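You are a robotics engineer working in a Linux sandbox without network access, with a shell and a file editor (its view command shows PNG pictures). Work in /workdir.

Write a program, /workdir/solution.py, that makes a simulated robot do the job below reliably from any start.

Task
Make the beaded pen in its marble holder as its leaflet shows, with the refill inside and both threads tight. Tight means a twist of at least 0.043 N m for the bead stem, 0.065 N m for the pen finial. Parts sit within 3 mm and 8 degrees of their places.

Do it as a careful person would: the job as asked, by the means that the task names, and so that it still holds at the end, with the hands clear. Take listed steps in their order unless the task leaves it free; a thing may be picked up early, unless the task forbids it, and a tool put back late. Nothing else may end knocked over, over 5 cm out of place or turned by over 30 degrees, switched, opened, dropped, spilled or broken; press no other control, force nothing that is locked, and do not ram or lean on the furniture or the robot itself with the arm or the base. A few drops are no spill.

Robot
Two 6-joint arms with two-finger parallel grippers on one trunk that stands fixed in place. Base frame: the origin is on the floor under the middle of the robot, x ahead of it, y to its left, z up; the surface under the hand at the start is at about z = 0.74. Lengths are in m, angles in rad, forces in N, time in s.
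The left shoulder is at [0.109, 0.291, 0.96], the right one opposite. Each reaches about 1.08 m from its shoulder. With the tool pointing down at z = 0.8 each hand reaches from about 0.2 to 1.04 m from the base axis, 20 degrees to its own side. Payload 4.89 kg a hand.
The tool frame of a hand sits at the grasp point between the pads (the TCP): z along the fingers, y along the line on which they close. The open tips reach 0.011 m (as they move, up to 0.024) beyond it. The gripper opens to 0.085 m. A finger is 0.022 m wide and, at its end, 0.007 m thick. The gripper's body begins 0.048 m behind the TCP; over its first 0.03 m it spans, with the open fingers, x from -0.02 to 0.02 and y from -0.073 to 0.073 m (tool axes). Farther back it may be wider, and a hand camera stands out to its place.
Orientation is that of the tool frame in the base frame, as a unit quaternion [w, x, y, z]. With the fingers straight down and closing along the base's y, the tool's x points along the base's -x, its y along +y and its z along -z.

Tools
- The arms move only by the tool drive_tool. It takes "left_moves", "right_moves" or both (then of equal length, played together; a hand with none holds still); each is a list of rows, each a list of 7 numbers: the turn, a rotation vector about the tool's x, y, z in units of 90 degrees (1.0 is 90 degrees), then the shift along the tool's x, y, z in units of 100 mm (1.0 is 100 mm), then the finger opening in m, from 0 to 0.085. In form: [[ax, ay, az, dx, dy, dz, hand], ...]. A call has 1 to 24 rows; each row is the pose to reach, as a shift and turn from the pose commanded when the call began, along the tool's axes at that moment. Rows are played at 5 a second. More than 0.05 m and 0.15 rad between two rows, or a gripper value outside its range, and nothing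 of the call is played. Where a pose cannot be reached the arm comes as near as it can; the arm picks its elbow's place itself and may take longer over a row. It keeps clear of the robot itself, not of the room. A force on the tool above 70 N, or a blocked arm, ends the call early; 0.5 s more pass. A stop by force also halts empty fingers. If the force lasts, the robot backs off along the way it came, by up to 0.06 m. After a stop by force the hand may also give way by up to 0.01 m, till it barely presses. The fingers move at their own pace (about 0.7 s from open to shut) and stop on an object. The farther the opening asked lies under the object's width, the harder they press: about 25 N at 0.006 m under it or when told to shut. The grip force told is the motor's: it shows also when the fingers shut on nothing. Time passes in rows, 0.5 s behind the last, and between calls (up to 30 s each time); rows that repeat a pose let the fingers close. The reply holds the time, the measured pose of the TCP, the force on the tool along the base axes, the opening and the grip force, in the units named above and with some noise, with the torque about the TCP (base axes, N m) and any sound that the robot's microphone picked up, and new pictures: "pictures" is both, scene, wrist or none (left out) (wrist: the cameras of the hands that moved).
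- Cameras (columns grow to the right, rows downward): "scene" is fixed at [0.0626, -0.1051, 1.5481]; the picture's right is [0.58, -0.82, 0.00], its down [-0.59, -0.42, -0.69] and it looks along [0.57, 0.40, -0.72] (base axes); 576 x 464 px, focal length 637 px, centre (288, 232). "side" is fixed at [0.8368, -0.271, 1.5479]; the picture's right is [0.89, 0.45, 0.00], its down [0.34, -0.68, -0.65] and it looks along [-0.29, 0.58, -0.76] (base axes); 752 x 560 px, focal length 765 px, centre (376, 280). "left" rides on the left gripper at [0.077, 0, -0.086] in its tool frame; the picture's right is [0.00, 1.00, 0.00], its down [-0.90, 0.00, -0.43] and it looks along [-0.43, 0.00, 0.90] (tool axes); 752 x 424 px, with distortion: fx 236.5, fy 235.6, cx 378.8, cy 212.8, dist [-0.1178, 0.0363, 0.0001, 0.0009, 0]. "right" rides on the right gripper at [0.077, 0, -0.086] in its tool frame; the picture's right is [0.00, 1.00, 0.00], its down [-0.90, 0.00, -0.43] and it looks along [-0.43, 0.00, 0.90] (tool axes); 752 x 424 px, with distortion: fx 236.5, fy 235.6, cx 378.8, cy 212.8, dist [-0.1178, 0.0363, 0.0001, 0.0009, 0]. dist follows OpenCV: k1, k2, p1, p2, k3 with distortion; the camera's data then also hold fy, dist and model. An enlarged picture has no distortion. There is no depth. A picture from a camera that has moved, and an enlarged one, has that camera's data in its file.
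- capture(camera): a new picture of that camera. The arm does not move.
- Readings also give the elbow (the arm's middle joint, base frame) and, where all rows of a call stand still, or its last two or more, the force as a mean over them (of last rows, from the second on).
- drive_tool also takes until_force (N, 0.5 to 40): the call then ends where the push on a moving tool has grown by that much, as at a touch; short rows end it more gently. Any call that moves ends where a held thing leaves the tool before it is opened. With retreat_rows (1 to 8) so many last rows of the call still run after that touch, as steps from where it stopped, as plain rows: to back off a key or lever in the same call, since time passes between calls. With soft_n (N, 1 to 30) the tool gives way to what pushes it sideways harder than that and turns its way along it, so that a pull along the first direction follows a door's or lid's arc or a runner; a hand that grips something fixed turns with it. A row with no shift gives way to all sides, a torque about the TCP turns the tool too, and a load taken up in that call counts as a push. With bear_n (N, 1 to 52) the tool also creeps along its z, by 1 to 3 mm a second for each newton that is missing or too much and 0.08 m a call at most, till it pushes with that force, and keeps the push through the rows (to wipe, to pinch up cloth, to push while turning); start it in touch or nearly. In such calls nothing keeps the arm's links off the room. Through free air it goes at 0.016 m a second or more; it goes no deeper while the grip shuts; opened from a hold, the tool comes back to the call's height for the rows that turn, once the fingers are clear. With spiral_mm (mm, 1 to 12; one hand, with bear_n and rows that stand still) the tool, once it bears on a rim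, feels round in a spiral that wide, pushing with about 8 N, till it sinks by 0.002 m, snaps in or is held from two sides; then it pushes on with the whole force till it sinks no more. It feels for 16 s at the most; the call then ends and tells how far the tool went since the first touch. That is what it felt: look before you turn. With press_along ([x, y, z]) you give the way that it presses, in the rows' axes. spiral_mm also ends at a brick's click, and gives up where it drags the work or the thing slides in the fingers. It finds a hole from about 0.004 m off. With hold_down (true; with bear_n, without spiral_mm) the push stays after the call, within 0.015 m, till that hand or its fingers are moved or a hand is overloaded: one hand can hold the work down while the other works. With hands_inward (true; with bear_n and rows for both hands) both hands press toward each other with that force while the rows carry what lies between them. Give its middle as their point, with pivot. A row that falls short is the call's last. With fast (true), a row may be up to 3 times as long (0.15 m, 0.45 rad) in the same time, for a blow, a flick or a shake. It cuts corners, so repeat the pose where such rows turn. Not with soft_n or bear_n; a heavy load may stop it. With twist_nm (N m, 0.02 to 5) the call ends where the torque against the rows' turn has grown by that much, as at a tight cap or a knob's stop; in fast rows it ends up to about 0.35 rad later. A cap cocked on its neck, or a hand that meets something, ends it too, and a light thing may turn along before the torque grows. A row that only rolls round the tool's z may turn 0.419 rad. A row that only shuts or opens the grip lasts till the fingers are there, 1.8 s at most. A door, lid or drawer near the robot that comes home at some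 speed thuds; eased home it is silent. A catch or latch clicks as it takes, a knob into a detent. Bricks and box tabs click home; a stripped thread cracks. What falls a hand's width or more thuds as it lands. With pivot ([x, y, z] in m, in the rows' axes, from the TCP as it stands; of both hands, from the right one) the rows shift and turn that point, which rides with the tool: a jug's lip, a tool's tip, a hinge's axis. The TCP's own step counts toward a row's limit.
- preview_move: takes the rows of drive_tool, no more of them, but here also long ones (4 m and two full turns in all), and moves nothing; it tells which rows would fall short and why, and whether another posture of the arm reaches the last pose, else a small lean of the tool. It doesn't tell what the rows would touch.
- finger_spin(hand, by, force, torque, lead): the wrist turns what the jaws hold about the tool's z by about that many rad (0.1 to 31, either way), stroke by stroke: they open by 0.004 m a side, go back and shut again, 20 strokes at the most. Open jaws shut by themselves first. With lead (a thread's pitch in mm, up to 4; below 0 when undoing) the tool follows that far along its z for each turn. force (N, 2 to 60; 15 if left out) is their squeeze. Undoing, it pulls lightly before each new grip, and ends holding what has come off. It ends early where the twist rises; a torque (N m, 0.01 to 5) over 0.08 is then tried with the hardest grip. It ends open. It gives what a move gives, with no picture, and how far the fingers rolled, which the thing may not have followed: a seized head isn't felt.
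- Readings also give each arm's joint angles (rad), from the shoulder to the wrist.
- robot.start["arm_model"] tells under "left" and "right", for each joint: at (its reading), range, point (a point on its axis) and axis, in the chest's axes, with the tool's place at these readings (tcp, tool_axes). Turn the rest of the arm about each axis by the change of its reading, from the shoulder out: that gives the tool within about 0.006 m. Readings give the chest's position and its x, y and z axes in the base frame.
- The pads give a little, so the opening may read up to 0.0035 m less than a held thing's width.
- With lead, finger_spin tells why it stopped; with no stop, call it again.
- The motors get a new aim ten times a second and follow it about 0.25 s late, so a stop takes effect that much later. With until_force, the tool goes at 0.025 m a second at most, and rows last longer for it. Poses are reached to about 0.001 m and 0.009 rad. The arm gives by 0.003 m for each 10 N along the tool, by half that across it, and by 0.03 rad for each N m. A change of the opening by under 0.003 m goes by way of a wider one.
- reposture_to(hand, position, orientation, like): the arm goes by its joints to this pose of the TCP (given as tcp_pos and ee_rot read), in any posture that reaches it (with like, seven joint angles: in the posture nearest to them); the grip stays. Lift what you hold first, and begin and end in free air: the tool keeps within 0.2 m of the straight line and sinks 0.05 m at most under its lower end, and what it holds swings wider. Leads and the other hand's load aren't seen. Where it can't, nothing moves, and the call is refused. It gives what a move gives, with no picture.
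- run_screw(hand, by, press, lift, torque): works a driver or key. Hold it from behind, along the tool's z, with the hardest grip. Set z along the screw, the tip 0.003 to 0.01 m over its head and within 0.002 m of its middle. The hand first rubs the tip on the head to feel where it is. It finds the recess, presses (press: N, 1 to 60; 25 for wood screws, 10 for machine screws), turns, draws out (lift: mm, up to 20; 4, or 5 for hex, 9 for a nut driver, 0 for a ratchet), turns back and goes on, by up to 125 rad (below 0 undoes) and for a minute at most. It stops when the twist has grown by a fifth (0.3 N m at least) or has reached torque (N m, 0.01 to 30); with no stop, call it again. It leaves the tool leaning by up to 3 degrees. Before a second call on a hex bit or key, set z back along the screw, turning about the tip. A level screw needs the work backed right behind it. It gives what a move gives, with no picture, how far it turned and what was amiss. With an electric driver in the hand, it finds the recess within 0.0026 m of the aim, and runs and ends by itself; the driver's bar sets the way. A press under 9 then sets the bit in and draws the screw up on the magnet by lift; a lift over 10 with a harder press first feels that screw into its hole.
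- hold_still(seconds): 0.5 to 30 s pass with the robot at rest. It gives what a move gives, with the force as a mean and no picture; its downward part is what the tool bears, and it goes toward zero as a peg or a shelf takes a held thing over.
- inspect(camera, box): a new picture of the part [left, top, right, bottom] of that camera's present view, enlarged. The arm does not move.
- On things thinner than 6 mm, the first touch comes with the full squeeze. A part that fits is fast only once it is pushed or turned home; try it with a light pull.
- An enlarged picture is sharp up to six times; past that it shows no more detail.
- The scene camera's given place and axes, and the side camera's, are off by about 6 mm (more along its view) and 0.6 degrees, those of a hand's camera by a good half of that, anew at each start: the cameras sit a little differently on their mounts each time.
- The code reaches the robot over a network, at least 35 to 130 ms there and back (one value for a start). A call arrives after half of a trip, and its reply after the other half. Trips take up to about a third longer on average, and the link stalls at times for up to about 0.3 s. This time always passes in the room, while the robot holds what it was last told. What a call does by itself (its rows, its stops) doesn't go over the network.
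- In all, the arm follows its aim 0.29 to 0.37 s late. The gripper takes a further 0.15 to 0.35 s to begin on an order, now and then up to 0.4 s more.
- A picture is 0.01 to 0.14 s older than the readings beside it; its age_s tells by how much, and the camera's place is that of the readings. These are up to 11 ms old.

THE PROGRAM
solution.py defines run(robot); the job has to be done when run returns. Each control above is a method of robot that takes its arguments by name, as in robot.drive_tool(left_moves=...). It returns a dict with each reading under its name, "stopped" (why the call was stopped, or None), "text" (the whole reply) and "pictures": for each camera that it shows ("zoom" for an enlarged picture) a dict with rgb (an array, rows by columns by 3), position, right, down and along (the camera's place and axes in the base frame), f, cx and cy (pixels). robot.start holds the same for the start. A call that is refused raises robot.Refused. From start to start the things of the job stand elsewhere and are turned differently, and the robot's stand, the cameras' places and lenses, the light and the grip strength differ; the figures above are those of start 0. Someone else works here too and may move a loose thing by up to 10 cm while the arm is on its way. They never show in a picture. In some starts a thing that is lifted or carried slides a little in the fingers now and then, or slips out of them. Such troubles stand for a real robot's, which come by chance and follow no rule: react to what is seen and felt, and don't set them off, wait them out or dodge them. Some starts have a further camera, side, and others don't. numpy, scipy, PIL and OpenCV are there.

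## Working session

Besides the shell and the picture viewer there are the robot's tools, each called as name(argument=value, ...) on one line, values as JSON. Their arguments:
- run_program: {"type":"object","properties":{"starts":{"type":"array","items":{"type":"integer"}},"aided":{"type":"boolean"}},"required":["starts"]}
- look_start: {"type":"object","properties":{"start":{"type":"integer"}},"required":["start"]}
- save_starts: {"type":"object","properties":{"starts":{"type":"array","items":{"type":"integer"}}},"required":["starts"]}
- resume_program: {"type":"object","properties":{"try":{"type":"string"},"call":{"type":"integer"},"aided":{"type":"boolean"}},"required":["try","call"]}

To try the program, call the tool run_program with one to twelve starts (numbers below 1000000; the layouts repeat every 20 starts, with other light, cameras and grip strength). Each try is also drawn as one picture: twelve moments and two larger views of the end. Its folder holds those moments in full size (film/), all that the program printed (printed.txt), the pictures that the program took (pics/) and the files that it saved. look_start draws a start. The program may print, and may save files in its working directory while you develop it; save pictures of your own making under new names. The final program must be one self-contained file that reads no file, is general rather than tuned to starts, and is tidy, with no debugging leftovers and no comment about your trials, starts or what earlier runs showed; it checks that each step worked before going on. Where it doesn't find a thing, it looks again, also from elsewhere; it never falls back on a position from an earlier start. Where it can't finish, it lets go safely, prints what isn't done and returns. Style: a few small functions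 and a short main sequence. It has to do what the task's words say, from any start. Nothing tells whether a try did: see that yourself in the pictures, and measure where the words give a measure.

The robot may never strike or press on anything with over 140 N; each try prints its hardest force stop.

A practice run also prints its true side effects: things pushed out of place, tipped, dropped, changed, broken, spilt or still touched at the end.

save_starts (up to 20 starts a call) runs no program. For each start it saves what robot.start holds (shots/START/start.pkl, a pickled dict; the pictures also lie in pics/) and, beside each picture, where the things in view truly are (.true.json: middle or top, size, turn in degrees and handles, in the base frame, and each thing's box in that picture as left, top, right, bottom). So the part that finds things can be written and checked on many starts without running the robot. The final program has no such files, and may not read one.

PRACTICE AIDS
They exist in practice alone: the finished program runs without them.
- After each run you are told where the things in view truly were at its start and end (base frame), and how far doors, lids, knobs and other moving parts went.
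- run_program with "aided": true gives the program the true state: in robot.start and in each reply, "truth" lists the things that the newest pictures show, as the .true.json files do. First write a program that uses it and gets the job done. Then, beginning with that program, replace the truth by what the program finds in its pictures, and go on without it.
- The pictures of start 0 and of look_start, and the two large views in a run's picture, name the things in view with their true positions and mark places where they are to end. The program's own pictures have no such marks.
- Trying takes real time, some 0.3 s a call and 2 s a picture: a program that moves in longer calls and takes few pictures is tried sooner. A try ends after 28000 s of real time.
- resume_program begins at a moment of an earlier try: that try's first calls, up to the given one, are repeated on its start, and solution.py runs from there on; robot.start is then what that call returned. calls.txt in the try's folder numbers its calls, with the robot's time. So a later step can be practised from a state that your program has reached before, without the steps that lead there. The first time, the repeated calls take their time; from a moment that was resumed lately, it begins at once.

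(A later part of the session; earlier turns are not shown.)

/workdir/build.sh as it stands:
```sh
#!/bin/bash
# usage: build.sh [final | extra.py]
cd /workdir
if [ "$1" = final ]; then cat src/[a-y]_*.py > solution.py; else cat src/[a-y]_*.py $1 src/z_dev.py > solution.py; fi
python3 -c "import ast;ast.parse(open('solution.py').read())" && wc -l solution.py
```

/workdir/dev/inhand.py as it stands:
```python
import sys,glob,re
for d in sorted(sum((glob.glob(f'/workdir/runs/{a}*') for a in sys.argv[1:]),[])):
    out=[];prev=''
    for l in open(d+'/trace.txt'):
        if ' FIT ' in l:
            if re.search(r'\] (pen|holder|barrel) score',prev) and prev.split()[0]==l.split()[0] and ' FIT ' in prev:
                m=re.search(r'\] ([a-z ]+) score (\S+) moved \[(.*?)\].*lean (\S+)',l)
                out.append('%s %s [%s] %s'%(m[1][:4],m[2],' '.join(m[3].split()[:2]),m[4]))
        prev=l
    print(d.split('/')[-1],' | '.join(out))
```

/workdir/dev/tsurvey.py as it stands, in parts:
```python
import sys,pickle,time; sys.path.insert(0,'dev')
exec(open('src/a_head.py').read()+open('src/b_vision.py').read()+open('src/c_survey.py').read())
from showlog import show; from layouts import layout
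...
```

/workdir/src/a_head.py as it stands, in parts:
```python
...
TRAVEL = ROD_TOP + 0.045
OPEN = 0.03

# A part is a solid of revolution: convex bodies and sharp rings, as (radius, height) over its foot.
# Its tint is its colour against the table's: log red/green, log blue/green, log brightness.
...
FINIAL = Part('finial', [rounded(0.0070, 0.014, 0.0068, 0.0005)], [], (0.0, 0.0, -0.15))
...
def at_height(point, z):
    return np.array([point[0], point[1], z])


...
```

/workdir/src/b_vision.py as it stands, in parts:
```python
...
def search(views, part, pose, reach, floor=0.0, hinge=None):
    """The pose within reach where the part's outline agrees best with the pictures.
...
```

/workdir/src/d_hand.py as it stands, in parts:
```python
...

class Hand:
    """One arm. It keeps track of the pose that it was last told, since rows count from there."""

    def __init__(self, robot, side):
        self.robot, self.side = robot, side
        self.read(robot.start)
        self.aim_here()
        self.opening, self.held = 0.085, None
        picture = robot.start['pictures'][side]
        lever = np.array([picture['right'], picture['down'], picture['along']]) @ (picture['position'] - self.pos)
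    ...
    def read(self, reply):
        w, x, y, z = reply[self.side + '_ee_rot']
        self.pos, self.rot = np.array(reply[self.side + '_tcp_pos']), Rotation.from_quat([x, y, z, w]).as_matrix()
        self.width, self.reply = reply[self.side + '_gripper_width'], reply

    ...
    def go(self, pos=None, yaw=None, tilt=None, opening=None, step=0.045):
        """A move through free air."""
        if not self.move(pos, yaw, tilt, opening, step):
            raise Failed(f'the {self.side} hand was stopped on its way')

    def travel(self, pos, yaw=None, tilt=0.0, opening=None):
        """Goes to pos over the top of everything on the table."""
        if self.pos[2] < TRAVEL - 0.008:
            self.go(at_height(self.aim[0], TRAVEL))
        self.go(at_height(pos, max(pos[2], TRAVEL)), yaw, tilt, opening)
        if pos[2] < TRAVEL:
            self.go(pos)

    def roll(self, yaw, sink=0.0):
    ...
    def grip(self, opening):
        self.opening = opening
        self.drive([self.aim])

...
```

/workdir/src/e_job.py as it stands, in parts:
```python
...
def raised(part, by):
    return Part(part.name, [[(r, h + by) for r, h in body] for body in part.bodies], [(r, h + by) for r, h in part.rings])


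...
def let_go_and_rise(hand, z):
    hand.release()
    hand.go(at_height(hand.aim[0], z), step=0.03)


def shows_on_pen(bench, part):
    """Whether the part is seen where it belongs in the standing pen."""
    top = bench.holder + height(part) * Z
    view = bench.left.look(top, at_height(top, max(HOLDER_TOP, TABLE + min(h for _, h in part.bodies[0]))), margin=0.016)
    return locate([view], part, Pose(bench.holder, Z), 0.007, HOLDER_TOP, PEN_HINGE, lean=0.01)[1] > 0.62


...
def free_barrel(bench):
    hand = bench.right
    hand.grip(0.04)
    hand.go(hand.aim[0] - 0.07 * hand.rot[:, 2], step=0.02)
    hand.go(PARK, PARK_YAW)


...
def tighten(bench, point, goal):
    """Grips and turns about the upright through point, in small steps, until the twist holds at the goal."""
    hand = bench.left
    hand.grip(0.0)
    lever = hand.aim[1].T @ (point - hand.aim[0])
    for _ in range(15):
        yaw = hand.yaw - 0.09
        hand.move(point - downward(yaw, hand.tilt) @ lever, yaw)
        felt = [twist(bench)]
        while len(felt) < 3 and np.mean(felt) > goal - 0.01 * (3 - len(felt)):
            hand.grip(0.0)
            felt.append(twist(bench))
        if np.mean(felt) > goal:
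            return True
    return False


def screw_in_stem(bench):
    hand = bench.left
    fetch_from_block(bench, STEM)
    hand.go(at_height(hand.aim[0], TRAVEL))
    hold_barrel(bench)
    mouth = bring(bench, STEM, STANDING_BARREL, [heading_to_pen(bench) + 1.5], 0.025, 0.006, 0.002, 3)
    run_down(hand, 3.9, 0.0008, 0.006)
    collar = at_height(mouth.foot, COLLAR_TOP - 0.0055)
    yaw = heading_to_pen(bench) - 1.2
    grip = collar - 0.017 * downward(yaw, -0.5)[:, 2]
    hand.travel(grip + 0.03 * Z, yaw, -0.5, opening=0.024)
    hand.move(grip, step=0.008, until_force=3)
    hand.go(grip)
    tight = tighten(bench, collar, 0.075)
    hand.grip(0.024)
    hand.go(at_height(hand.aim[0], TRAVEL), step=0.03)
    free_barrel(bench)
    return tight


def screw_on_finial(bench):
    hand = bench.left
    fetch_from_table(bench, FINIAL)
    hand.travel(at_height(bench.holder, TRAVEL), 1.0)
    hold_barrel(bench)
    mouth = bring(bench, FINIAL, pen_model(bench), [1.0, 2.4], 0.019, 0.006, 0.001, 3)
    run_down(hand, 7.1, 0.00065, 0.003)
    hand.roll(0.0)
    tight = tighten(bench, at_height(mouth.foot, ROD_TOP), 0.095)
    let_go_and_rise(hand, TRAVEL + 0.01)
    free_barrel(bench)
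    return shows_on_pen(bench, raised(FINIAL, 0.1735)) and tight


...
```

```bash
cd /workdir && python3 - <<'E'
import pickle,numpy as np
for k in range(20):
    s=pickle.load(open(f'shots/{k}/start.pkl','rb'))
    print(k,[s[x] for x in s if 'chest' in x], np.round(s['arm_model']['left']['point'][0],3), s['left_tcp_pos'], s['right_tcp_pos'], list(s['pictures']))
E
```

```text
0 [[0.0002, -0.0002, 0.96], [[1.0, -0.0002, 0.0], [0.0002, 1.0, 0.0], [0.0, 0.0, 1.0]]] [0.06 0.42 0.  ] [0.6331, 0.494, 1.0036] [0.5522, -0.0964, 1.0007] ['scene', 'right', 'left', 'side']
1 [[-0.0, 0.0001, 0.96], [[1.0, -0.0002, 0.0], [0.0002, 1.0, 0.0], [0.0, 0.0, 1.0]]] [0.06 0.42 0.  ] [0.589, 0.5365, 1.0891] [0.5599, 0.0242, 1.063] ['scene', 'right', 'left', 'side']
2 [[-0.0002, 0.0, 0.9601], [[1.0, -0.0002, 0.0], [0.0002, 1.0, 0.0], [0.0, 0.0, 1.0]]] [0.06 0.42 0.  ] [0.6042, 0.5231, 1.0625] [0.6588, -0.1126, 0.9885] ['scene', 'right', 'left', 'side']
3 [[0.0, -0.0, 0.9599], [[1.0, -0.0002, 0.0], [0.0002, 1.0, 0.0], [0.0, 0.0, 1.0]]] [0.06 0.42 0.  ] [0.5874, 0.5243, 0.9967] [0.5959, -0.0363, 1.028] ['scene', 'right', 'left', 'side']
4 [[-0.0, 0.0001, 0.9599], [[1.0, -0.0002, 0.0], [0.0002, 1.0, 0.0], [0.0, 0.0, 1.0]]] [0.06 0.42 0.  ] [0.5333, 0.3388, 0.9941] [0.5581, -0.0507, 0.9934] ['scene', 'right', 'left', 'side']
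5 [[0.0001, 0.0, 0.9601], [[1.0, -0.0002, 0.0], [0.0002, 1.0, 0.0], [0.0, 0.0, 1.0]]] [0.06 0.42 0.  ] [0.4756, 0.4091, 0.9902] [0.5554, -0.0757, 1.044] ['scene', 'right', 'left', 'side']
6 [[0.0003, -0.0001, 0.96], [[1.0, 0.0, 0.0], [0.0, 1.0, 0.0], [0.0, 0.0, 1.0]]] [0.06 0.42 0.  ] [0.5504, 0.517, 1.0821] [0.5599, -0.0282, 1.0149] ['scene', 'right', 'left', 'side']
7 [[-0.0002, 0.0001, 0.96], [[1.0, 0.0, 0.0], [0.0, 1.0, 0.0], [0.0, 0.0, 1.0]]] [0.06 0.42 0.  ] [0.5614, 0.5242, 1.0922] [0.5603, 0.0253, 1.0809] ['scene', 'right', 'left', 'side']
8 [[0.0001, -0.0, 0.9601], [[1.0, -0.0002, 0.0], [0.0002, 1.0, 0.0], [0.0, 0.0, 1.0]]] [0.06 0.42 0.  ] [0.6028, 0.4297, 0.9962] [0.5571, -0.0603, 1.0182] ['scene', 'right', 'left', 'side']
9 [[-0.0001, 0.0001, 0.9598], [[1.0, -0.0002, 0.0], [0.0002, 1.0, 0.0], [0.0, 0.0, 1.0]]] [0.06 0.42 0.  ] [0.5614, 0.5347, 1.0628] [0.5573, -0.0593, 1.0445] ['scene', 'right', 'left', 'side']
10 [[0.0001, -0.0001, 0.9598], [[1.0, -0.0002, 0.0], [0.0002, 1.0, 0.0], [0.0, 0.0, 1.0]]] [0.06 0.42 0.  ] [0.4057, 0.5038, 1.0744] [0.5605, 0.0012, 1.0486] ['scene', 'right', 'left', 'side']
11 [[0.0001, 0.0001, 0.9599], [[1.0, -0.0002, 0.0], [0.0002, 1.0, 0.0], [0.0, 0.0, 1.0]]] [0.06 0.42 0.  ] [0.5595, 0.5284, 1.0568] [0.5605, 0.0091, 1.0307] ['scene', 'right', 'left', 'side']
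12 [[-0.0, -0.0001, 0.9601], [[1.0, 0.0, 0.0], [0.0, 1.0, 0.0], [0.0, 0.0, 1.0]]] [0.06 0.42 0.  ] [0.5274, 0.4326, 1.049] [0.5605, -0.0004, 1.0004] ['scene', 'right', 'left', 'side']
13 [[-0.0, 0.0001, 0.9599], [[1.0, -0.0002, 0.0], [0.0002, 1.0, 0.0], [0.0, 0.0, 1.0]]] [0.06 0.42 0.  ] [0.5051, 0.4566, 1.0327] [0.55, -0.1077, 1.0705] ['scene', 'right', 'left', 'side']
14 [[0.0, -0.0003, 0.9599], [[1.0, -0.0002, 0.0], [0.0002, 1.0, 0.0], [0.0, 0.0, 1.0]]] [0.06 0.42 0.  ] [0.417, 0.4883, 1.0033] [0.4737, 0.024, 1.0926] ['scene', 'right', 'left', 'side']
15 [[0.0001, 0.0002, 0.9601], [[1.0, -0.0002, 0.0], [0.0002, 1.0, 0.0], [0.0, 0.0, 1.0]]] [0.06 0.42 0.  ] [0.5231, 0.4669, 1.0518] [0.5588, -0.0423, 1.0687] ['scene', 'right', 'left', 'side']
16 [[-0.0, 0.0002, 0.96], [[1.0, -0.0002, 0.0], [0.0002, 1.0, 0.0], [0.0, 0.0, 1.0]]] [0.06 0.42 0.  ] [0.576, 0.4059, 1.0401] [0.5556, -0.0754, 1.0411] ['scene', 'right', 'left', 'side']
17 [[0.0, 0.0002, 0.9599], [[1.0, -0.0002, 0.0], [0.0002, 1.0, 0.0], [0.0, 0.0, 1.0]]] [0.06 0.42 0.  ] [0.3585, 0.4887, 1.0285] [0.4732, 0.0338, 1.0771] ['scene', 'right', 'left', 'side']
18 [[0.0001, -0.0001, 0.96], [[1.0, -0.0002, 0.0], [0.0002, 1.0, 0.0], [0.0, 0.0, 1.0]]] [0.06 0.42 0.  ] [0.531, 0.4955, 1.0614] [0.5603, -0.0002, 1.059] ['scene', 'right', 'left', 'side']
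19 [[-0.0001, -0.0, 0.9598], [[1.0, 0.0, 0.0], [0.0, 1.0, 0.0], [0.0, 0.0, 1.0]]] [0.06 0.42 0.  ] [0.6338, 0.4702, 1.0595] [0.5605, 0.0021, 1.0215] ['scene', 'right', 'left', 'side']
```

```bash
cd /workdir && python3 - <<'E'
import re
p='src/d_hand.py'; s=open(p).read()
s=s.replace('''class Hand:
''','''def within_reach(pos, tilt=0.0):
    """The point itself, or the nearest at its height that the left hand reaches from above."""
    out = pos[:2] - LEFT_SHOULDER
    reach = 0.103 - 0.3 * tilt + np.sqrt(0.81 ** 2 - (pos[2] - 0.718) ** 2)
    return at_height(LEFT_SHOULDER + out * min(1, reach / np.linalg.norm(out)), pos[2])


class Hand:
''',1)
s=s.replace('''            self.go(at_height(self.aim[0], TRAVEL))
        self.go(at_height(pos, max(pos[2], TRAVEL)), yaw, tilt, opening)
        if pos[2] < TRAVEL:
            self.go(pos)
''','''            self.go(within_reach(at_height(self.aim[0], TRAVEL), self.tilt))
        self.go(within_reach(at_height(pos, max(pos[2], TRAVEL)), tilt), yaw, tilt, opening)
        if pos[2] < TRAVEL:
            self.go(within_reach(pos, tilt))
''')
open(p,'w').write(s)
p='src/a_head.py'; s=open(p).read()
s=s.replace("OPEN = 0.03\n","OPEN = 0.03\nLEFT_SHOULDER = np.array([0.06, 0.42])\n")
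open(p,'w').write(s)
p='src/e_job.py'; s=open(p).read()
s=s.replace('''    let_go_and_rise(hand, TRAVEL + 0.01)
    free_barrel(bench)
    return shows_on_pen(bench, raised(FINIAL, 0.1735)) and tight
''','''    hand.grip(OPEN)
    hand.grip(0.012)
    free_barrel(bench)
    for _ in range(2):
        hand.go(at_height(bench.holder, hand.aim[0][2]))
    let_go_and_rise(hand, TRAVEL + 0.01)
    return tight
''')
s=s.replace("for _ in range(15):\n        yaw = hand.yaw - 0.09","for _ in range(24):\n        yaw = hand.yaw - 0.06")
s=s.replace("    hand.go(at_height(hand.aim[0], TRAVEL))\n    hold_barrel","    hand.travel(at_height(hand.aim[0], TRAVEL))\n    hold_barrel")
open(p,'w').write(s)
E
./build.sh
```

```text
930 solution.py
```

run_program(starts=[2,5,6,7,8,9,10,11], aided=true)

```text
start 2: the program ran to its end; ended at 519 s after 336 calls; force stops 0; side effects: none; picture: runs/016_start2/film.png
truly, at the start (base frame, m): pen barrel middle [0.798, 0.332, 0.783], turned -93.0 degrees; ink refill middle [0.754, 0.334, 0.777], turned -93.0 degrees; brass spacer bead middle [0.764, 0.188, 0.744], turned -82.0 degrees; teal clay bead middle [0.898, 0.096, 0.745], turned -131.0 degrees; pink clay bead middle [0.728, 0.059, 0.746], turned 1.0 degrees; daisy clay bead middle [0.655, 0.188, 0.748], turned 96.0 degrees; purple clay bead middle [0.887, 0.478, 0.746], turned -36.0 degrees; white clay bead middle [0.917, 0.186, 0.745], turned -151.0 degrees; brass spacer bead middle [0.821, 0.041, 0.744], turned 47.0 degrees; bead stem middle [0.709, 0.337, 0.818], turned -93.0 degrees; pen finial middle [0.767, 0.253, 0.747], turned 148.0 degrees; earring box middle [0.725, -0.058, 0.749], turned -86.0 degrees; pink mailer left inner wall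 middle [0.743, -0.143, 0.741], turned to -0.0 degrees (shut 90.0, open 0.0); pink mailer left front ear middle [0.665, -0.215, 0.741], turned to -0.0 degrees (shut 90.0, open 0.0); pink mailer left wall top middle [0.743, -0.174, 0.741], turned to -0.0 degrees (shut 90.0, open 0.0); pink mailer left outer wall middle [0.743, -0.205, 0.741], turned to -0.0 degrees (shut 90.0, open 0.0)
truly, at the end (base frame, m): pen barrel middle [0.836, 0.23, 0.785], turned -89.0 degrees; ink refill middle [0.837, 0.23, 0.786], turned -89.0 degrees; brass spacer bead middle [0.837, 0.231, 0.84], turned 170.0 degrees; teal clay bead middle [0.837, 0.23, 0.849], turned 138.0 degrees; pink clay bead middle [0.837, 0.231, 0.86], turned -81.0 degrees; daisy clay bead middle [0.837, 0.231, 0.874], turned 15.0 degrees; purple clay bead middle [0.837, 0.23, 0.888], turned -119.0 degrees; white clay bead middle [0.837, 0.231, 0.899], turned 118.0 degrees; brass spacer bead middle [0.837, 0.23, 0.908], turned -32.0 degrees; bead stem middle [0.837, 0.23, 0.869], turned 16.0 degrees; pen finial middle [0.838, 0.23, 0.92], turned -68.0 degrees; marble pen holder middle [0.835, 0.23, 0.761], turned -90.0 degrees; pen parts block middle [0.754, 0.334, 0.757], turned -93.0 degrees; pink mailer left front ear middle [0.665, -0.215, 0.741], turned to -0.0 degrees (shut 90.0, open 0.0); pink mailer front wall middle [0.663, -0.315, 0.741], turned to 0.0 degrees (shut 90.0, open 0.0); pen leaflet middle [1.118, 0.242, 0.873], turned -89.0 degrees
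truly, parts that move: pink mailer left inner wall turns from 90 (shut) to 0 (open) degrees: -0 at the start, -0 to -0 on the way, -0 at the end; pink mailer left front ear turns from 90 (shut) to 0 (open) degrees: -0 at the start, -0 to -0 on the way, -0 at the end; pink mailer left wall top turns from 90 (shut) to 0 (open) degrees: -0 at the start, -0 to -0 on the way, -0 at the end; pink mailer left outer wall turns from 90 (shut) to 0 (open) degrees: -0 at the start, -0 to -0 on the way, -0 at the end; pink mailer front wall turns from 90 (shut) to 0 (open) degrees: 0 at the start, 0 to 0 on the way, 0 at the end
Done.
sim 519 s, real 1248 s, 74 pictures

start 5: the program ran to its end; ended at 499 s after 336 calls; force stops 0; side effects: none; picture: runs/016_start5/film.png
truly, at the start (base frame, m): pen barrel middle [0.775, 0.421, 0.783], turned -72.0 degrees; ink refill middle [0.732, 0.407, 0.777], turned -72.0 degrees; brass spacer bead middle [0.644, 0.19, 0.744], turned -160.0 degrees; teal clay bead middle [0.542, 0.215, 0.745], turned -164.0 degrees; pink clay bead middle [0.549, 0.051, 0.746], turned -114.0 degrees; daisy clay bead middle [0.599, 0.139, 0.748], turned 156.0 degrees; purple clay bead middle [0.56, 0.413, 0.746], turned -135.0 degrees; white clay bead middle [0.806, 0.147, 0.745], turned -177.0 degrees; brass spacer bead middle [0.53, 0.152, 0.744], turned 172.0 degrees; bead stem middle [0.689, 0.393, 0.818], turned -72.0 degrees; pen finial middle [0.812, 0.109, 0.747], turned -26.0 degrees; earring box middle [0.625, -0.008, 0.749], turned -86.0 degrees; pink mailer left front ear middle [0.565, -0.164, 0.741], turned to -0.0 degrees (shut 90.0, open 0.0); pink mailer left inner wall middle [0.643, -0.093, 0.741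], turned to -0.0 degrees (shut 90.0, open 0.0); pink mailer left wall top middle [0.643, -0.124, 0.741], turned to -0.0 degrees (shut 90.0, open 0.0); pink mailer left outer wall middle [0.643, -0.155, 0.741], turned to -0.0 degrees (shut 90.0, open 0.0)
truly, at the end (base frame, m): pen barrel middle [0.736, 0.28, 0.785], turned -77.0 degrees; ink refill middle [0.736, 0.281, 0.786], turned -79.0 degrees; brass spacer bead middle [0.738, 0.282, 0.908], turned 107.0 degrees; teal clay bead middle [0.737, 0.281, 0.849], turned -53.0 degrees; pink clay bead middle [0.737, 0.281, 0.86], turned 153.0 degrees; daisy clay bead middle [0.737, 0.281, 0.874], turned 61.0 degrees; purple clay bead middle [0.738, 0.281, 0.888], turned 134.0 degrees; white clay bead middle [0.738, 0.281, 0.899], turned -104.0 degrees; brass spacer bead middle [0.736, 0.281, 0.84], turned -59.0 degrees; bead stem middle [0.737, 0.281, 0.869], turned 60.0 degrees; pen finial middle [0.738, 0.282, 0.92], turned 22.0 degrees; marble pen holder middle [0.735, 0.28, 0.761], turned -90.0 degrees; pen parts block middle [0.731, 0.407, 0.757], turned -72.0 degrees; pink mailer front wall middle [0.563, -0.265, 0.741], turned to 0.0 degrees (shut 90.0, open 0.0); pink mailer left front ear middle [0.565, -0.164, 0.741], turned to -0.0 degrees (shut 90.0, open 0.0); pink mailer middle [0.643, -0.265, 0.741], turned -90.0 degrees
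truly, parts that move: pink mailer left front ear turns from 90 (shut) to 0 (open) degrees: -0 at the start, -0 to -0 on the way, -0 at the end; pink mailer left inner wall turns from 90 (shut) to 0 (open) degrees: -0 at the start, -0 to -0 on the way, -0 at the end; pink mailer left wall top turns from 90 (shut) to 0 (open) degrees: -0 at the start, -0 to -0 on the way, -0 at the end; pink mailer left outer wall turns from 90 (shut) to 0 (open) degrees: -0 at the start, -0 to -0 on the way, -0 at the end; pink mailer front wall turns from 90 (shut) to 0 (open) degrees: 0 at the start, 0 to 0 on the way, 0 at the end
Done.
sim 499 s, real 1312 s, 69 pictures

start 6: the program ran to its end; ended at 496 s after 347 calls; force stops 0; side effects: none; picture: runs/016_start6/film.png
truly, at the start (base frame, m): pen barrel middle [0.733, 0.334, 0.783], turned -113.0 degrees; ink refill middle [0.691, 0.351, 0.777], turned -113.0 degrees; brass spacer bead middle [0.558, 0.073, 0.744], turned -45.0 degrees; teal clay bead middle [0.563, 0.199, 0.745], turned -80.0 degrees; pink clay bead middle [0.685, 0.488, 0.746], turned -54.0 degrees; daisy clay bead middle [0.577, 0.364, 0.748], turned -166.0 degrees; purple clay bead middle [0.659, 0.15, 0.746], turned -36.0 degrees; white clay bead middle [0.692, -0.007, 0.745], turned 69.0 degrees; brass spacer bead middle [0.5, 0.267, 0.744], turned -72.0 degrees; bead stem middle [0.65, 0.368, 0.818], turned -113.0 degrees; pen finial middle [0.565, 0.015, 0.747], turned -70.0 degrees; earring box middle [0.575, -0.058, 0.749], turned -86.0 degrees; pendant box middle [0.685, -0.058, 0.749], turned -86.0 degrees; pink mailer left inner wall middle [0.593, -0.143, 0.741], turned to -0.0 degrees (shut 90.0, open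 0.0); pink mailer left wall top middle [0.593, -0.174, 0.741], turned to -0.0 degrees (shut 90.0, open 0.0); pink mailer left outer wall middle [0.593, -0.205, 0.741], turned to -0.0 degrees (shut 90.0, open 0.0)
truly, at the end (base frame, m): pen barrel middle [0.686, 0.23, 0.785], turned -117.0 degrees; ink refill middle [0.686, 0.23, 0.786], turned -115.0 degrees; brass spacer bead middle [0.688, 0.23, 0.908], turned -131.0 degrees; teal clay bead middle [0.687, 0.23, 0.849], turned -174.0 degrees; pink clay bead middle [0.687, 0.23, 0.86], turned 51.0 degrees; daisy clay bead middle [0.687, 0.23, 0.874], turned 106.0 degrees; purple clay bead middle [0.688, 0.23, 0.888], turned -95.0 degrees; white clay bead middle [0.687, 0.23, 0.899], turned -16.0 degrees; brass spacer bead middle [0.687, 0.23, 0.84], turned -166.0 degrees; bead stem middle [0.687, 0.23, 0.869], turned 9.0 degrees; pen finial middle [0.687, 0.23, 0.92], turned 0.0 degrees; marble pen holder middle [0.686, 0.23, 0.761], turned -90.0 degrees; pen parts block middle [0.69, 0.351, 0.757], turned -113.0 degrees; pink mailer left outer wall middle [0.593, -0.205, 0.741], turned to -0.0 degrees (shut 90.0, open 0.0); pink mailer left front ear middle [0.515, -0.214, 0.741], turned to -0.0 degrees (shut 90.0, open 0.0); pink mailer left wall top middle [0.593, -0.174, 0.741], turned to -0.0 degrees (shut 90.0, open 0.0)
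truly, parts that move: pink mailer left inner wall turns from 90 (shut) to 0 (open) degrees: -0 at the start, -0 to -0 on the way, -0 at the end; pink mailer left wall top turns from 90 (shut) to 0 (open) degrees: -0 at the start, -0 to -0 on the way, -0 at the end; pink mailer left outer wall turns from 90 (shut) to 0 (open) degrees: -0 at the start, -0 to -0 on the way, -0 at the end; pink mailer left front ear turns from 90 (shut) to 0 (open) degrees: -0 at the start, -0 to -0 on the way, -0 at the end; pink mailer left back ear turns from 90 (shut) to 0 (open) degrees: 0 at the start, 0 to 0 on the way, 0 at the end
Done.
sim 496 s, real 1312 s, 72 pictures

start 7: the program ran to its end; ended at 488 s after 314 calls; force stops 0; side effects: none; picture: runs/016_start7/film.png
truly, at the start (base frame, m): pen barrel middle [0.609, 0.442, 0.783], turned -113.0 degrees; ink refill middle [0.567, 0.459, 0.777], turned -113.0 degrees; brass spacer bead middle [0.736, 0.157, 0.744], turned -157.0 degrees; teal clay bead middle [0.481, 0.306, 0.745], turned 154.0 degrees; pink clay bead middle [0.631, 0.129, 0.746], turned 121.0 degrees; daisy clay bead middle [0.484, 0.21, 0.748], turned 169.0 degrees; purple clay bead middle [0.489, 0.14, 0.746], turned 153.0 degrees; white clay bead middle [0.477, 0.095, 0.745], turned -151.0 degrees; brass spacer bead middle [0.587, 0.151, 0.744], turned 10.0 degrees; bead stem middle [0.526, 0.477, 0.818], turned -113.0 degrees; pen finial middle [0.587, 0.569, 0.747], turned 1.0 degrees; earring box middle [0.525, 0.042, 0.749], turned -86.0 degrees; pendant box middle [0.635, 0.042, 0.749], turned -86.0 degrees; pen parts block middle [0.567, 0.459, 0.757], turned -113.0 degrees; pink mailer left inner wall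 middle [0.543, -0.043, 0.741], turned to -0.0 degrees (shut 90.0, open 0.0); pink mailer left wall top middle [0.543, -0.074, 0.741], turned to -0.0 degrees (shut 90.0, open 0.0)
truly, at the end (base frame, m): pen barrel middle [0.636, 0.33, 0.785], turned -109.0 degrees; ink refill middle [0.636, 0.33, 0.786], turned -111.0 degrees; brass spacer bead middle [0.637, 0.331, 0.84], turned 118.0 degrees; teal clay bead middle [0.637, 0.331, 0.849], turned 62.0 degrees; pink clay bead middle [0.637, 0.331, 0.86], turned 25.0 degrees; daisy clay bead middle [0.638, 0.331, 0.874], turned 82.0 degrees; purple clay bead middle [0.638, 0.331, 0.888], turned 63.0 degrees; white clay bead middle [0.638, 0.331, 0.899], turned 123.0 degrees; brass spacer bead middle [0.639, 0.331, 0.908], turned -77.0 degrees; bead stem middle [0.638, 0.331, 0.869], turned 27.0 degrees; pen finial middle [0.639, 0.331, 0.92], turned -160.0 degrees; marble pen holder middle [0.635, 0.33, 0.761], turned -90.0 degrees; pink mailer middle [0.543, -0.215, 0.741], turned -90.0 degrees; pen parts block middle [0.567, 0.46, 0.757], turned -113.0 degrees; pen leaflet middle [0.838, 0.417, 0.873], turned -94.0 degrees; pink mailer back wall middle [0.623, -0.215, 0.741], turned to -0.0 degrees (shut 90.0, open 0.0)
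truly, parts that move: pink mailer left inner wall turns from 90 (shut) to 0 (open) degrees: -0 at the start, -0 to -0 on the way, -0 at the end; pink mailer left wall top turns from 90 (shut) to 0 (open) degrees: -0 at the start, -0 to -0 on the way, -0 at the end; pink mailer back wall turns from 90 (shut) to 0 (open) degrees: -0 at the start, -0 to -0 on the way, -0 at the end; pink mailer front wall turns from 90 (shut) to 0 (open) degrees: 0 at the start, 0 to 0 on the way, 0 at the end; pink mailer right outer wall turns from 90 (shut) to 0 (open) degrees: -0 at the start, -0 to -0 on the way, -0 at the end; pink mailer right back ear turns from 90 (shut) to 0 (open) degrees: 0 at the start, 0 to 0 on the way, 0 at the end; pink mailer left front ear turns from 90 (shut) to 0 (open) degrees: -0 at the start, -0 to -0 on the way, -0 at the end
Done.
sim 488 s, real 1233 s, 69 pictures

start 8: the program ran to its end; ended at 499 s after 330 calls; force stops 0; side effects: none; picture: runs/016_start8/film.png
truly, at the start (base frame, m): pen barrel middle [0.545, 0.374, 0.783], turned -82.0 degrees; ink refill middle [0.501, 0.368, 0.777], turned -82.0 degrees; brass spacer bead middle [0.439, 0.102, 0.744], turned -54.0 degrees; teal clay bead middle [0.655, 0.027, 0.745], turned -51.0 degrees; pink clay bead middle [0.713, -0.035, 0.746], turned -110.0 degrees; daisy clay bead middle [0.595, 0.16, 0.748], turned 93.0 degrees; purple clay bead middle [0.528, 0.113, 0.746], turned 74.0 degrees; white clay bead middle [0.489, 0.038, 0.745], turned 157.0 degrees; brass spacer bead middle [0.424, 0.16, 0.744], turned 41.0 degrees; bead stem middle [0.456, 0.362, 0.818], turned -82.0 degrees; pen finial middle [0.45, 0.028, 0.747], turned 78.0 degrees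; pen parts block middle [0.501, 0.368, 0.757], turned -82.0 degrees; pendant box middle [0.585, -0.058, 0.749], turned -86.0 degrees; earring box middle [0.475, -0.058, 0.749], turned -86.0 degrees; pink mailer left inner wall middle [0.493, -0.143, 0.741], turned to -0.0 degrees (shut 90.0, open 0.0); pink mailer left wall top middle [0.493, -0.174, 0.741], turned to -0.0 degrees (shut 90.0, open 0.0)
truly, at the end (base frame, m): pen barrel middle [0.586, 0.23, 0.785], turned -76.0 degrees; ink refill middle [0.587, 0.23, 0.786], turned -72.0 degrees; brass spacer bead middle [0.588, 0.232, 0.908], turned 22.0 degrees; teal clay bead middle [0.588, 0.23, 0.849], turned -127.0 degrees; pink clay bead middle [0.587, 0.231, 0.86], turned 126.0 degrees; daisy clay bead middle [0.588, 0.231, 0.874], turned 8.0 degrees; purple clay bead middle [0.588, 0.231, 0.888], turned -11.0 degrees; white clay bead middle [0.588, 0.231, 0.899], turned 76.0 degrees; brass spacer bead middle [0.587, 0.23, 0.84], turned 112.0 degrees; bead stem middle [0.587, 0.231, 0.869], turned 75.0 degrees; pen finial middle [0.588, 0.232, 0.92], turned -176.0 degrees; marble pen holder middle [0.586, 0.229, 0.761], turned -90.0 degrees; pink mailer left back ear middle [0.571, -0.214, 0.741], turned to 0.0 degrees (shut 90.0, open 0.0); pink mailer left outer wall middle [0.493, -0.205, 0.741], turned to -0.0 degrees (shut 90.0, open 0.0); pink mailer left wall top middle [0.493, -0.174, 0.741], turned to -0.0 degrees (shut 90.0, open 0.0); pink mailer left lid wing middle [0.653, -0.221, 0.741], turned to 0.0 degrees (shut 90.0, open 0.0)
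truly, parts that move: pink mailer left inner wall turns from 90 (shut) to 0 (open) degrees: -0 at the start, -0 to -0 on the way, -0 at the end; pink mailer left wall top turns from 90 (shut) to 0 (open) degrees: -0 at the start, -0 to -0 on the way, -0 at the end; pink mailer left back ear turns from 90 (shut) to 0 (open) degrees: 0 at the start, 0 to 0 on the way, 0 at the end; pink mailer left outer wall turns from 90 (shut) to 0 (open) degrees: -0 at the start, -0 to -0 on the way, -0 at the end; pink mailer left lid wing turns from 90 (shut) to 0 (open) degrees: 0 at the start, 0 to 0 on the way, 0 at the end; pink mailer back wall turns from 90 (shut) to 0 (open) degrees: -0 at the start, -0 to -0 on the way, -0 at the end
Done.
sim 498 s, real 1251 s, 69 pictures

start 9: the program ran to its end; ended at 496 s after 327 calls; force stops 0; side effects: none; picture: runs/016_start9/film.png
truly, at the start (base frame, m): pen barrel middle [0.752, 0.398, 0.783], turned -111.0 degrees; ink refill middle [0.71, 0.414, 0.777], turned -111.0 degrees; brass spacer bead middle [0.693, 0.141, 0.744], turned -55.0 degrees; teal clay bead middle [0.807, 0.174, 0.745], turned -156.0 degrees; pink clay bead middle [0.545, 0.215, 0.746], turned -72.0 degrees; daisy clay bead middle [0.537, 0.082, 0.748], turned -153.0 degrees; purple clay bead middle [0.704, 0.31, 0.746], turned -162.0 degrees; white clay bead middle [0.568, 0.297, 0.745], turned 34.0 degrees; brass spacer bead middle [0.774, 0.326, 0.744], turned -145.0 degrees; bead stem middle [0.668, 0.43, 0.818], turned -111.0 degrees; pen finial middle [0.643, 0.206, 0.747], turned 111.0 degrees; earring box middle [0.625, -0.058, 0.749], turned -86.0 degrees; pink mailer left inner wall middle [0.643, -0.143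, 0.741], turned to -0.0 degrees (shut 90.0, open 0.0); pink mailer left wall top middle [0.643, -0.174, 0.741], turned to -0.0 degrees (shut 90.0, open 0.0); pink mailer left front ear middle [0.565, -0.214, 0.741], turned to -0.0 degrees (shut 90.0, open 0.0); pendant box middle [0.735, -0.058, 0.749], turned -86.0 degrees
truly, at the end (base frame, m): pen barrel middle [0.736, 0.229, 0.785], turned -116.0 degrees; ink refill middle [0.736, 0.23, 0.786], turned -117.0 degrees; brass spacer bead middle [0.736, 0.23, 0.84], turned -133.0 degrees; teal clay bead middle [0.736, 0.23, 0.849], turned 109.0 degrees; pink clay bead middle [0.736, 0.23, 0.86], turned 52.0 degrees; daisy clay bead middle [0.737, 0.23, 0.874], turned 121.0 degrees; purple clay bead middle [0.737, 0.23, 0.888], turned 108.0 degrees; white clay bead middle [0.737, 0.23, 0.899], turned 109.0 degrees; brass spacer bead middle [0.737, 0.23, 0.908], turned 88.0 degrees; bead stem middle [0.737, 0.23, 0.869], turned 7.0 degrees; pen finial middle [0.737, 0.23, 0.92], turned -118.0 degrees; marble pen holder middle [0.735, 0.23, 0.761], turned -90.0 degrees; pink mailer left front ear middle [0.565, -0.214, 0.741], turned to -0.0 degrees (shut 90.0, open 0.0); pink mailer left outer wall middle [0.643, -0.205, 0.741], turned to -0.0 degrees (shut 90.0, open 0.0); pink mailer left wall top middle [0.643, -0.174, 0.741], turned to -0.0 degrees (shut 90.0, open 0.0); pink mailer front wall middle [0.563, -0.315, 0.741], turned to 0.0 degrees (shut 90.0, open 0.0)
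truly, parts that move: pink mailer left inner wall turns from 90 (shut) to 0 (open) degrees: -0 at the start, -0 to -0 on the way, -0 at the end; pink mailer left wall top turns from 90 (shut) to 0 (open) degrees: -0 at the start, -0 to -0 on the way, -0 at the end; pink mailer left front ear turns from 90 (shut) to 0 (open) degrees: -0 at the start, -0 to -0 on the way, -0 at the end; pink mailer left outer wall turns from 90 (shut) to 0 (open) degrees: -0 at the start, -0 to -0 on the way, -0 at the end; pink mailer front wall turns from 90 (shut) to 0 (open) degrees: 0 at the start, 0 to 0 on the way, 0 at the end
Done.
sim 496 s, real 1190 s, 71 pictures

start 10: the program ran to its end; ended at 486 s after 331 calls; force stops 0; side effects: none; picture: runs/016_start10/film.png
truly, at the start (base frame, m): pen barrel middle [0.491, 0.355, 0.783], turned -78.0 degrees; ink refill middle [0.447, 0.346, 0.777], turned -78.0 degrees; brass spacer bead middle [0.642, 0.262, 0.744], turned -90.0 degrees; teal clay bead middle [0.431, 0.022, 0.745], turned -137.0 degrees; pink clay bead middle [0.423, 0.095, 0.746], turned 59.0 degrees; daisy clay bead middle [0.608, 0.275, 0.748], turned -122.0 degrees; purple clay bead middle [0.466, 0.141, 0.746], turned 2.0 degrees; white clay bead middle [0.493, 0.081, 0.745], turned -176.0 degrees; brass spacer bead middle [0.331, 0.372, 0.744], turned 157.0 degrees; bead stem middle [0.403, 0.337, 0.818], turned -78.0 degrees; pen finial middle [0.517, 0.157, 0.747], turned -52.0 degrees; pendant box middle [0.535, -0.058, 0.749], turned -86.0 degrees; earring box middle [0.425, -0.058, 0.749], turned -86.0 degrees; pen parts block middle [0.447, 0.346, 0.757], turned -78.0 degrees; pink mailer left inner wall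 middle [0.443, -0.143, 0.741], turned to -0.0 degrees (shut 90.0, open 0.0); marble pen holder middle [0.535, 0.23, 0.761], turned -90.0 degrees
truly, at the end (base frame, m): pen barrel middle [0.536, 0.23, 0.785], turned -76.0 degrees; ink refill middle [0.536, 0.23, 0.786], turned -73.0 degrees; brass spacer bead middle [0.538, 0.231, 0.908], turned 127.0 degrees; teal clay bead middle [0.538, 0.231, 0.849], turned 136.0 degrees; pink clay bead middle [0.538, 0.231, 0.86], turned -22.0 degrees; daisy clay bead middle [0.538, 0.231, 0.874], turned -42.0 degrees; purple clay bead middle [0.538, 0.231, 0.888], turned -83.0 degrees; white clay bead middle [0.538, 0.231, 0.899], turned 104.0 degrees; brass spacer bead middle [0.537, 0.231, 0.84], turned -54.0 degrees; bead stem middle [0.538, 0.231, 0.869], turned 75.0 degrees; pen finial middle [0.539, 0.232, 0.92], turned 83.0 degrees; marble pen holder middle [0.535, 0.23, 0.761], turned -90.0 degrees; pink mailer left back ear middle [0.521, -0.214, 0.741], turned to 0.0 degrees (shut 90.0, open 0.0); pink mailer left lid wing middle [0.603, -0.221, 0.741], turned to 0.0 degrees (shut 90.0, open 0.0); pen parts block middle [0.447, 0.346, 0.757], turned -78.0 degrees; pink mailer back wall middle [0.523, -0.315, 0.741], turned to -0.0 degrees (shut 90.0, open 0.0)
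truly, parts that move: pink mailer left inner wall turns from 90 (shut) to 0 (open) degrees: -0 at the start, -0 to -0 on the way, -0 at the end; pink mailer left back ear turns from 90 (shut) to 0 (open) degrees: 0 at the start, 0 to 0 on the way, 0 at the end; pink mailer left lid wing turns from 90 (shut) to 0 (open) degrees: 0 at the start, 0 to 0 on the way, 0 at the end; pink mailer back wall turns from 90 (shut) to 0 (open) degrees: -0 at the start, -0 to -0 on the way, -0 at the end; pink mailer lid turns from 90 (shut) to 0 (open) degrees: -0 at the start, -0 to -0 on the way, -0 at the end; pink mailer left outer wall turns from 90 (shut) to 0 (open) degrees: -0 at the start, -0 to -0 on the way, -0 at the end; pink mailer left wall top turns from 90 (shut) to 0 (open) degrees: -0 at the start, -0 to -0 on the way, -0 at the end
Done.
sim 486 s, real 1254 s, 72 pictures

start 11: the program ran to its end; ended at 534 s after 347 calls; force stops 0; side effects: none; picture: runs/016_start11/film.png
truly, at the start (base frame, m): pen barrel middle [0.652, 0.388, 0.783], turned -82.0 degrees; ink refill middle [0.607, 0.381, 0.777], turned -82.0 degrees; brass spacer bead middle [0.626, 0.136, 0.744], turned -39.0 degrees; teal clay bead middle [0.463, 0.356, 0.745], turned -113.0 degrees; pink clay bead middle [0.45, 0.092, 0.746], turned 118.0 degrees; daisy clay bead middle [0.508, 0.305, 0.748], turned -155.0 degrees; purple clay bead middle [0.387, 0.209, 0.746], turned 52.0 degrees; white clay bead middle [0.483, 0.178, 0.745], turned 124.0 degrees; brass spacer bead middle [0.448, 0.221, 0.744], turned -23.0 degrees; bead stem middle [0.563, 0.375, 0.818], turned -82.0 degrees; pen finial middle [0.499, 0.358, 0.747], turned -30.0 degrees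; pendant box middle [0.585, -0.058, 0.749], turned -86.0 degrees; earring box middle [0.475, -0.058, 0.749], turned -86.0 degrees; pink mailer left inner wall middle [0.493, -0.143, 0.741], turned to -0.0 degrees (shut 90.0, open 0.0); pen parts block middle [0.607, 0.381, 0.757], turned -82.0 degrees; pink mailer left wall top middle [0.493, -0.174, 0.741], turned to -0.0 degrees (shut 90.0, open 0.0)
truly, at the end (base frame, m): pen barrel middle [0.586, 0.231, 0.785], turned -75.0 degrees; ink refill middle [0.587, 0.231, 0.786], turned -92.0 degrees; brass spacer bead middle [0.589, 0.232, 0.908], turned 34.0 degrees; teal clay bead middle [0.587, 0.232, 0.849], turned 149.0 degrees; pink clay bead middle [0.587, 0.231, 0.86], turned 33.0 degrees; daisy clay bead middle [0.588, 0.232, 0.874], turned 117.0 degrees; purple clay bead middle [0.588, 0.232, 0.888], turned -26.0 degrees; white clay bead middle [0.589, 0.232, 0.899], turned 38.0 degrees; brass spacer bead middle [0.587, 0.231, 0.84], turned -111.0 degrees; bead stem middle [0.588, 0.232, 0.869], turned 65.0 degrees; pen finial middle [0.589, 0.232, 0.92], turned 135.0 degrees; marble pen holder middle [0.585, 0.23, 0.761], turned -91.0 degrees; pink mailer left back ear middle [0.571, -0.214, 0.741], turned to 0.0 degrees (shut 90.0, open 0.0); pen parts block middle [0.606, 0.382, 0.757], turned -82.0 degrees; pink mailer left outer wall middle [0.493, -0.205, 0.741], turned to -0.0 degrees (shut 90.0, open 0.0); pink mailer left wall top middle [0.493, -0.174, 0.741], turned to -0.0 degrees (shut 90.0, open 0.0)
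truly, parts that move: pink mailer left inner wall turns from 90 (shut) to 0 (open) degrees: -0 at the start, -0 to -0 on the way, -0 at the end; pink mailer left wall top turns from 90 (shut) to 0 (open) degrees: -0 at the start, -0 to -0 on the way, -0 at the end; pink mailer left back ear turns from 90 (shut) to 0 (open) degrees: 0 at the start, 0 to 0 on the way, 0 at the end; pink mailer left outer wall turns from 90 (shut) to 0 (open) degrees: -0 at the start, -0 to -0 on the way, -0 at the end; pink mailer left lid wing turns from 90 (shut) to 0 (open) degrees: 0 at the start, 0 to 0 on the way, 0 at the end; pink mailer back wall turns from 90 (shut) to 0 (open) degrees: -0 at the start, -0 to -0 on the way, -0 at the end
Done.
sim 534 s, real 1388 s, 73 pictures
```

```bash
cd /workdir; python3 dev/inhand.py 016; cat > dev/events.py <<'E'
import sys,glob,re
for d in sorted(sum((glob.glob(f'/workdir/runs/{a}*') for a in sys.argv[1:]),[])):
    out=[];tw=[];g=0;n=0
    for l in open(d+'/trace.txt'):
        t=l.split()[0] if l.split() else ''
        m=re.search(r' g (\S+)',l)
        if m and ' l ' in l: g=max(g,float(m[1]))
        if 'STOP' in l: out.append(t+' '+l.split('STOP')[1][:70].strip())
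        elif '-> False' in l or 'Traceback' in l or 'SLIP' in l: out.append(' '.join(l.split()))
        elif '<look_over' in l:
            n+=1
            if n>2: out.append(t+' survey')
        elif '<twist' in l: tw.append(float(l.split()[-1]))
        elif '<tighten' in l: out.append('tw(%d) %s'%(len(tw),' '.join('%.2f'%x for x in tw[-3:]))); tw=[]
        elif '<lower_into' in l: out.append('%.0f'%(1000*float(l.split()[-1])))
        elif re.search('sound|heard',l,re.I): out.append(t+' SOUND '+l.split(' g ')[-1][5:90].strip())
    print(d.split('/')[-1],'grip',g,' | '.join(out))
E
python3 dev/events.py 016; tail -14 runs/016_start10/trace.txt | cut -c1-160
```

```text
016_start10 hold 0.80 [-0.3 -0.1] 0.0 | barr 0.85 [0.5 -0.3] 0.7 | refi 0.74 [-0.7 -0.] 1.3 | stem 0.68 [-0.2 -0.1] 0.3 | bras 0.85 [0.4 -0.1] 0.3 | teal 0.88 [-0.2 0.1] 0.4 | pink 0.83 [0.5 -0.4] 0.6 | dais 0.76 [0.3 -0.] 1.7 | purp 0.90 [-0.1 0.1] 1.0 | whit 0.75 [-0.2 -0.] 0.9 | bras 0.81 [-1.1 0.] 0.4 | fini 0.67 [0.1 -0.2] 0.5
016_start11 hold 0.81 [-0. 0.] 0.0 | barr 0.82 [-0.1 0.5] 1.0 | barr 0.81 [-0.5 -0.1] 1.8 | barr 0.80 [-0.5 0.] 2.0 | refi 0.59 [0.4 -0.6] 0.8 | stem 0.69 [-0.4 0.5] 0.7 | bras 0.87 [0.1 0.2] 0.7 | teal 0.87 [0. 0.] 0.0 | pink 0.84 [-0.1 0.1] 0.3 | dais 0.83 [-0. 0.2] 0.3 | purp 0.85 [-0.1 0.2] 0.2 | whit 0.79 [0.1 0.1] 0.2 | bras 0.79 [-0.1 -0.2] 0.5 | fini 0.86 [0.2 -0.1] 0.4
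016_start2 hold 0.81 [-0.1 -0.2] 0.0 | barr 0.78 [0.1 0.1] 0.3 | refi 0.73 [-0.1 0.1] 0.4 | stem 0.68 [-0.5 0.5] 0.2 | bras 0.67 [-0. 0.8] 1.3 | teal 0.78 [0.2 0.5] 1.9 | pink 0.73 [0.2 0.7] 1.9 | dais 0.87 [-0.5 0.4] 0.9 | purp 0.78 [-0.1 0.9] 2.3 | whit 0.68 [-0.6 -0.1] 3.1 | bras 0.69 [0.2 0.8] 2.5 | fini 0.84 [0.2 -0.2] 0.5
016_start5 hold 0.82 [-0.1 -0.] 0.0 | barr 0.81 [-0.4 0.1] 0.2 | refi 0.76 [-0.5 0.] 0.7 | stem 0.72 [-0.4 0.3] 0.5 | bras 0.79 [-1. -0.1] 0.2 | teal 0.86 [-0.2 0.] 0.8 | pink 0.87 [0. 0.] 1.0 | dais 0.84 [-0.3 0.] 1.6 | purp 0.90 [-0.2 0.1] 0.8 | whit 0.71 [-0.3 0.1] 1.2 | bras 0.87 [0. 0.4] 0.6 | fini 0.69 [0.2 0.] 1.4
016_start6 hold 0.87 [-0.1 0.1] 0.0 | barr 0.87 [0.2 -0.1] 0.3 | refi 0.67 [-0. 0.] 0.3 | stem 0.70 [-0.5 0.5] 0.3 | bras 0.89 [-0.2 0.1] 0.1 | teal 0.86 [0. -0.3] 0.2 | pink 0.85 [0.1 0.1] 0.2 | dais 0.74 [-0.1 0.1] 0.8 | purp 0.90 [0.2 -0.1] 0.4 | whit 0.81 [0.1 0.] 1.6 | bras 0.87 [0. 0.] 0.5 | fini 0.76 [0.1 -0.] 0.3
016_start7 hold 0.82 [-0. 0.1] 0.0 | barr 0.74 [-0.3 0.2] 0.5 | refi 0.54 [0. 0.1] 0.2 | stem 0.68 [-0.5 0.3] 0.3 | bras 0.64 [-0.2 0.7] 2.5 | teal 0.83 [-0.4 0.2] 0.4 | pink 0.74 [-0.2 0.] 0.1 | dais 0.89 [-0.3 0.] 0.3 | purp 0.81 [0.3 -0.2] 0.4 | whit 0.74 [-0.1 -0.2] 0.6 | bras 0.60 [-0.3 0.6] 1.7 | fini 0.77 [-0.1 0.1] 0.6
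016_start8 hold 0.81 [-0.5 0.2] 0.0 | barr 0.83 [-0.6 0.2] 0.2 | refi 0.51 [0.4 -0.6] 0.5 | stem 0.75 [-0.1 0.3] 0.6 | bras 0.73 [0.2 0.1] 0.3 | teal 0.84 [0. 0.] 0.2 | pink 0.81 [-0.6 0.1] 0.5 | dais 0.92 [-0. 0.1] 0.5 | purp 0.90 [-0.1 0.2] 0.2 | whit 0.84 [-0.2 0.3] 0.2 | bras 0.81 [0.2 0.2] 0.5 | fini 0.72 [0. 0.2] 1.9
016_start9 hold 0.81 [0.1 -0.] 0.0 | barr 0.86 [-0.3 0.1] 0.3 | barr 0.84 [-0.4 -0.1] 0.5 | refi 0.75 [0. -0.1] 0.5 | stem 0.72 [-0.4 0.1] 0.3 | bras 0.82 [-0.3 0.4] 0.3 | teal 0.88 [-0.1 0.] 0.8 | pink 0.86 [-0.5 -0.2] 0.4 | dais 0.86 [-0.1 0.4] 1.2 | purp 0.81 [1.3 -0.4] 1.5 | whit 0.72 [-0.3 -0.4] 1.0 | bras 0.82 [0.1 -0.2] 0.2 | fini 0.84 [0. 0.] 2.3
016_start10 grip 42.7 36 | 38 | 4 | tw(10) 0.09 0.09 0.07 | 68 | 67 | 65 | 54 | 37 | 26 | 15 | 349.8 <take finial -> False | 353.9 survey | 2 | tw(6) 0.09 0.11 0.12
016_start11 grip 41.6 30 | 31 | 33 | 38 | 4 | tw(14) 0.10 0.06 0.10 | 67 | 66 | 65 | 53 | 37 | 25 | 16 | 2 | tw(3) 0.12 0.13 0.11
016_start2 grip 28.6 36 | 35 | 4 | tw(13) 0.07 0.09 0.08 | 68 | 68 | 65 | 53 | 38 | 321.2 <take white bead -> False | 323.4 survey | 328.4 <take white bead -> False | 25 | 16 | 379.5 <take finial -> False | 382.3 survey | 2 | tw(3) 0.12 0.11 0.11
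016_start5 grip 38.5 36 | 36 | 4 | tw(8) 0.09 0.07 0.08 | 67 | 69 | 65 | 53 | 37 | 26 | 16 | 2 | tw(13) 0.11 0.12 0.09
016_start6 grip 21.5 36 | 38 | 4 | tw(14) 0.07 0.09 0.07 | 69 | 70 | 66 | 52 | 37 | 310.1 <take white bead -> False | 313.8 survey | 24 | 15 | 2 | tw(10) 0.11 0.10 0.11
016_start7 grip 41.3 36 | 36 | 4 | tw(6) 0.08 0.09 0.07 | 68 | 68 | 65 | 53 | 37 | 25 | 15 | 2 | tw(3) 0.13 0.13 0.10
016_start8 grip 24.6 36 | 38 | 4 | tw(11) 0.09 0.08 0.05 | 69 | 68 | 65 | 52 | 38 | 24 | 15 | 2 | tw(3) 0.09 0.10 0.11
016_start9 grip 43.6 14 | 36 | 37 | 4 | tw(9) 0.10 0.10 0.08 | 68 | 68 | 64 | 53 | 36 | 25 | 15 | 2 | tw(3) 0.24 0.21 0.23
 472.8    #322 drive l 1 [537.6 232.7 938.2] F [1.0, -0.1, -0.5] Tz 0.1 -0.12 w 0.0141 g 41.6 
 472.8 <twist -> 0.1163
 472.8 <tighten -> True
 474.1    #323 drive l 1 [537.5 232.7 938.3] F [-1.3, -0.4, -0.7] Tz 0.01 -0.02 w 0.0304 g 0.0 
 476.4    #324 drive l 1 [537.5 232.6 938.3] F [0.5, 0.0, 0.2] Tz 0.0 0.0 w 0.0141 g 4.6 
 477.8    #325 drive r 1 [529.1 221.7 804.6] F [0.6, 0.4, -0.3] Tz -0.01 0.0 w 0.0401 g 0.1 
 479.3    #326 drive r 4 [489.  165.7 818.5] F [0.3, 0.9, -0.2] Tz 0.02 0.0 w 0.0401 g 0.2 
 482.0    #327 drive r 10 [ 560.4 -221.3 1000.2] F [0.4, -0.4, -0.1] Tz -0.01 0.02 w 0.0401 g 0.1 
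 482.8    #328 drive l 1 [534.3 230.2 938.1] F [-0.1, 0.5, 0.8] Tz -0.02 -0.01 w 0.0141 g 4.8 
 483.7    #329 drive l 1 [535.4 229.3 938.1] F [0.0, 0.2, 0.1] Tz -0.04 -0.02 w 0.0141 g 5.0 
 485.0    #330 drive l 1 [535.5 229.3 938.1] F [-0.1, 1.1, -0.2] Tz 0.02 0.0 w 0.0298 g 0.0 
 486.1    #331 drive l 2 [535.  229.4 975.2] F [0.0, -0.3, -0.7] Tz 0.02 0.0 w 0.0298 g 0.1 
 486.1 <screw_on_finial -> True
 486.1 mount [  -1.   -33.2 -109.3    3.1   -1.3   -1. ] holder [0.5 0.2 0.7]
```

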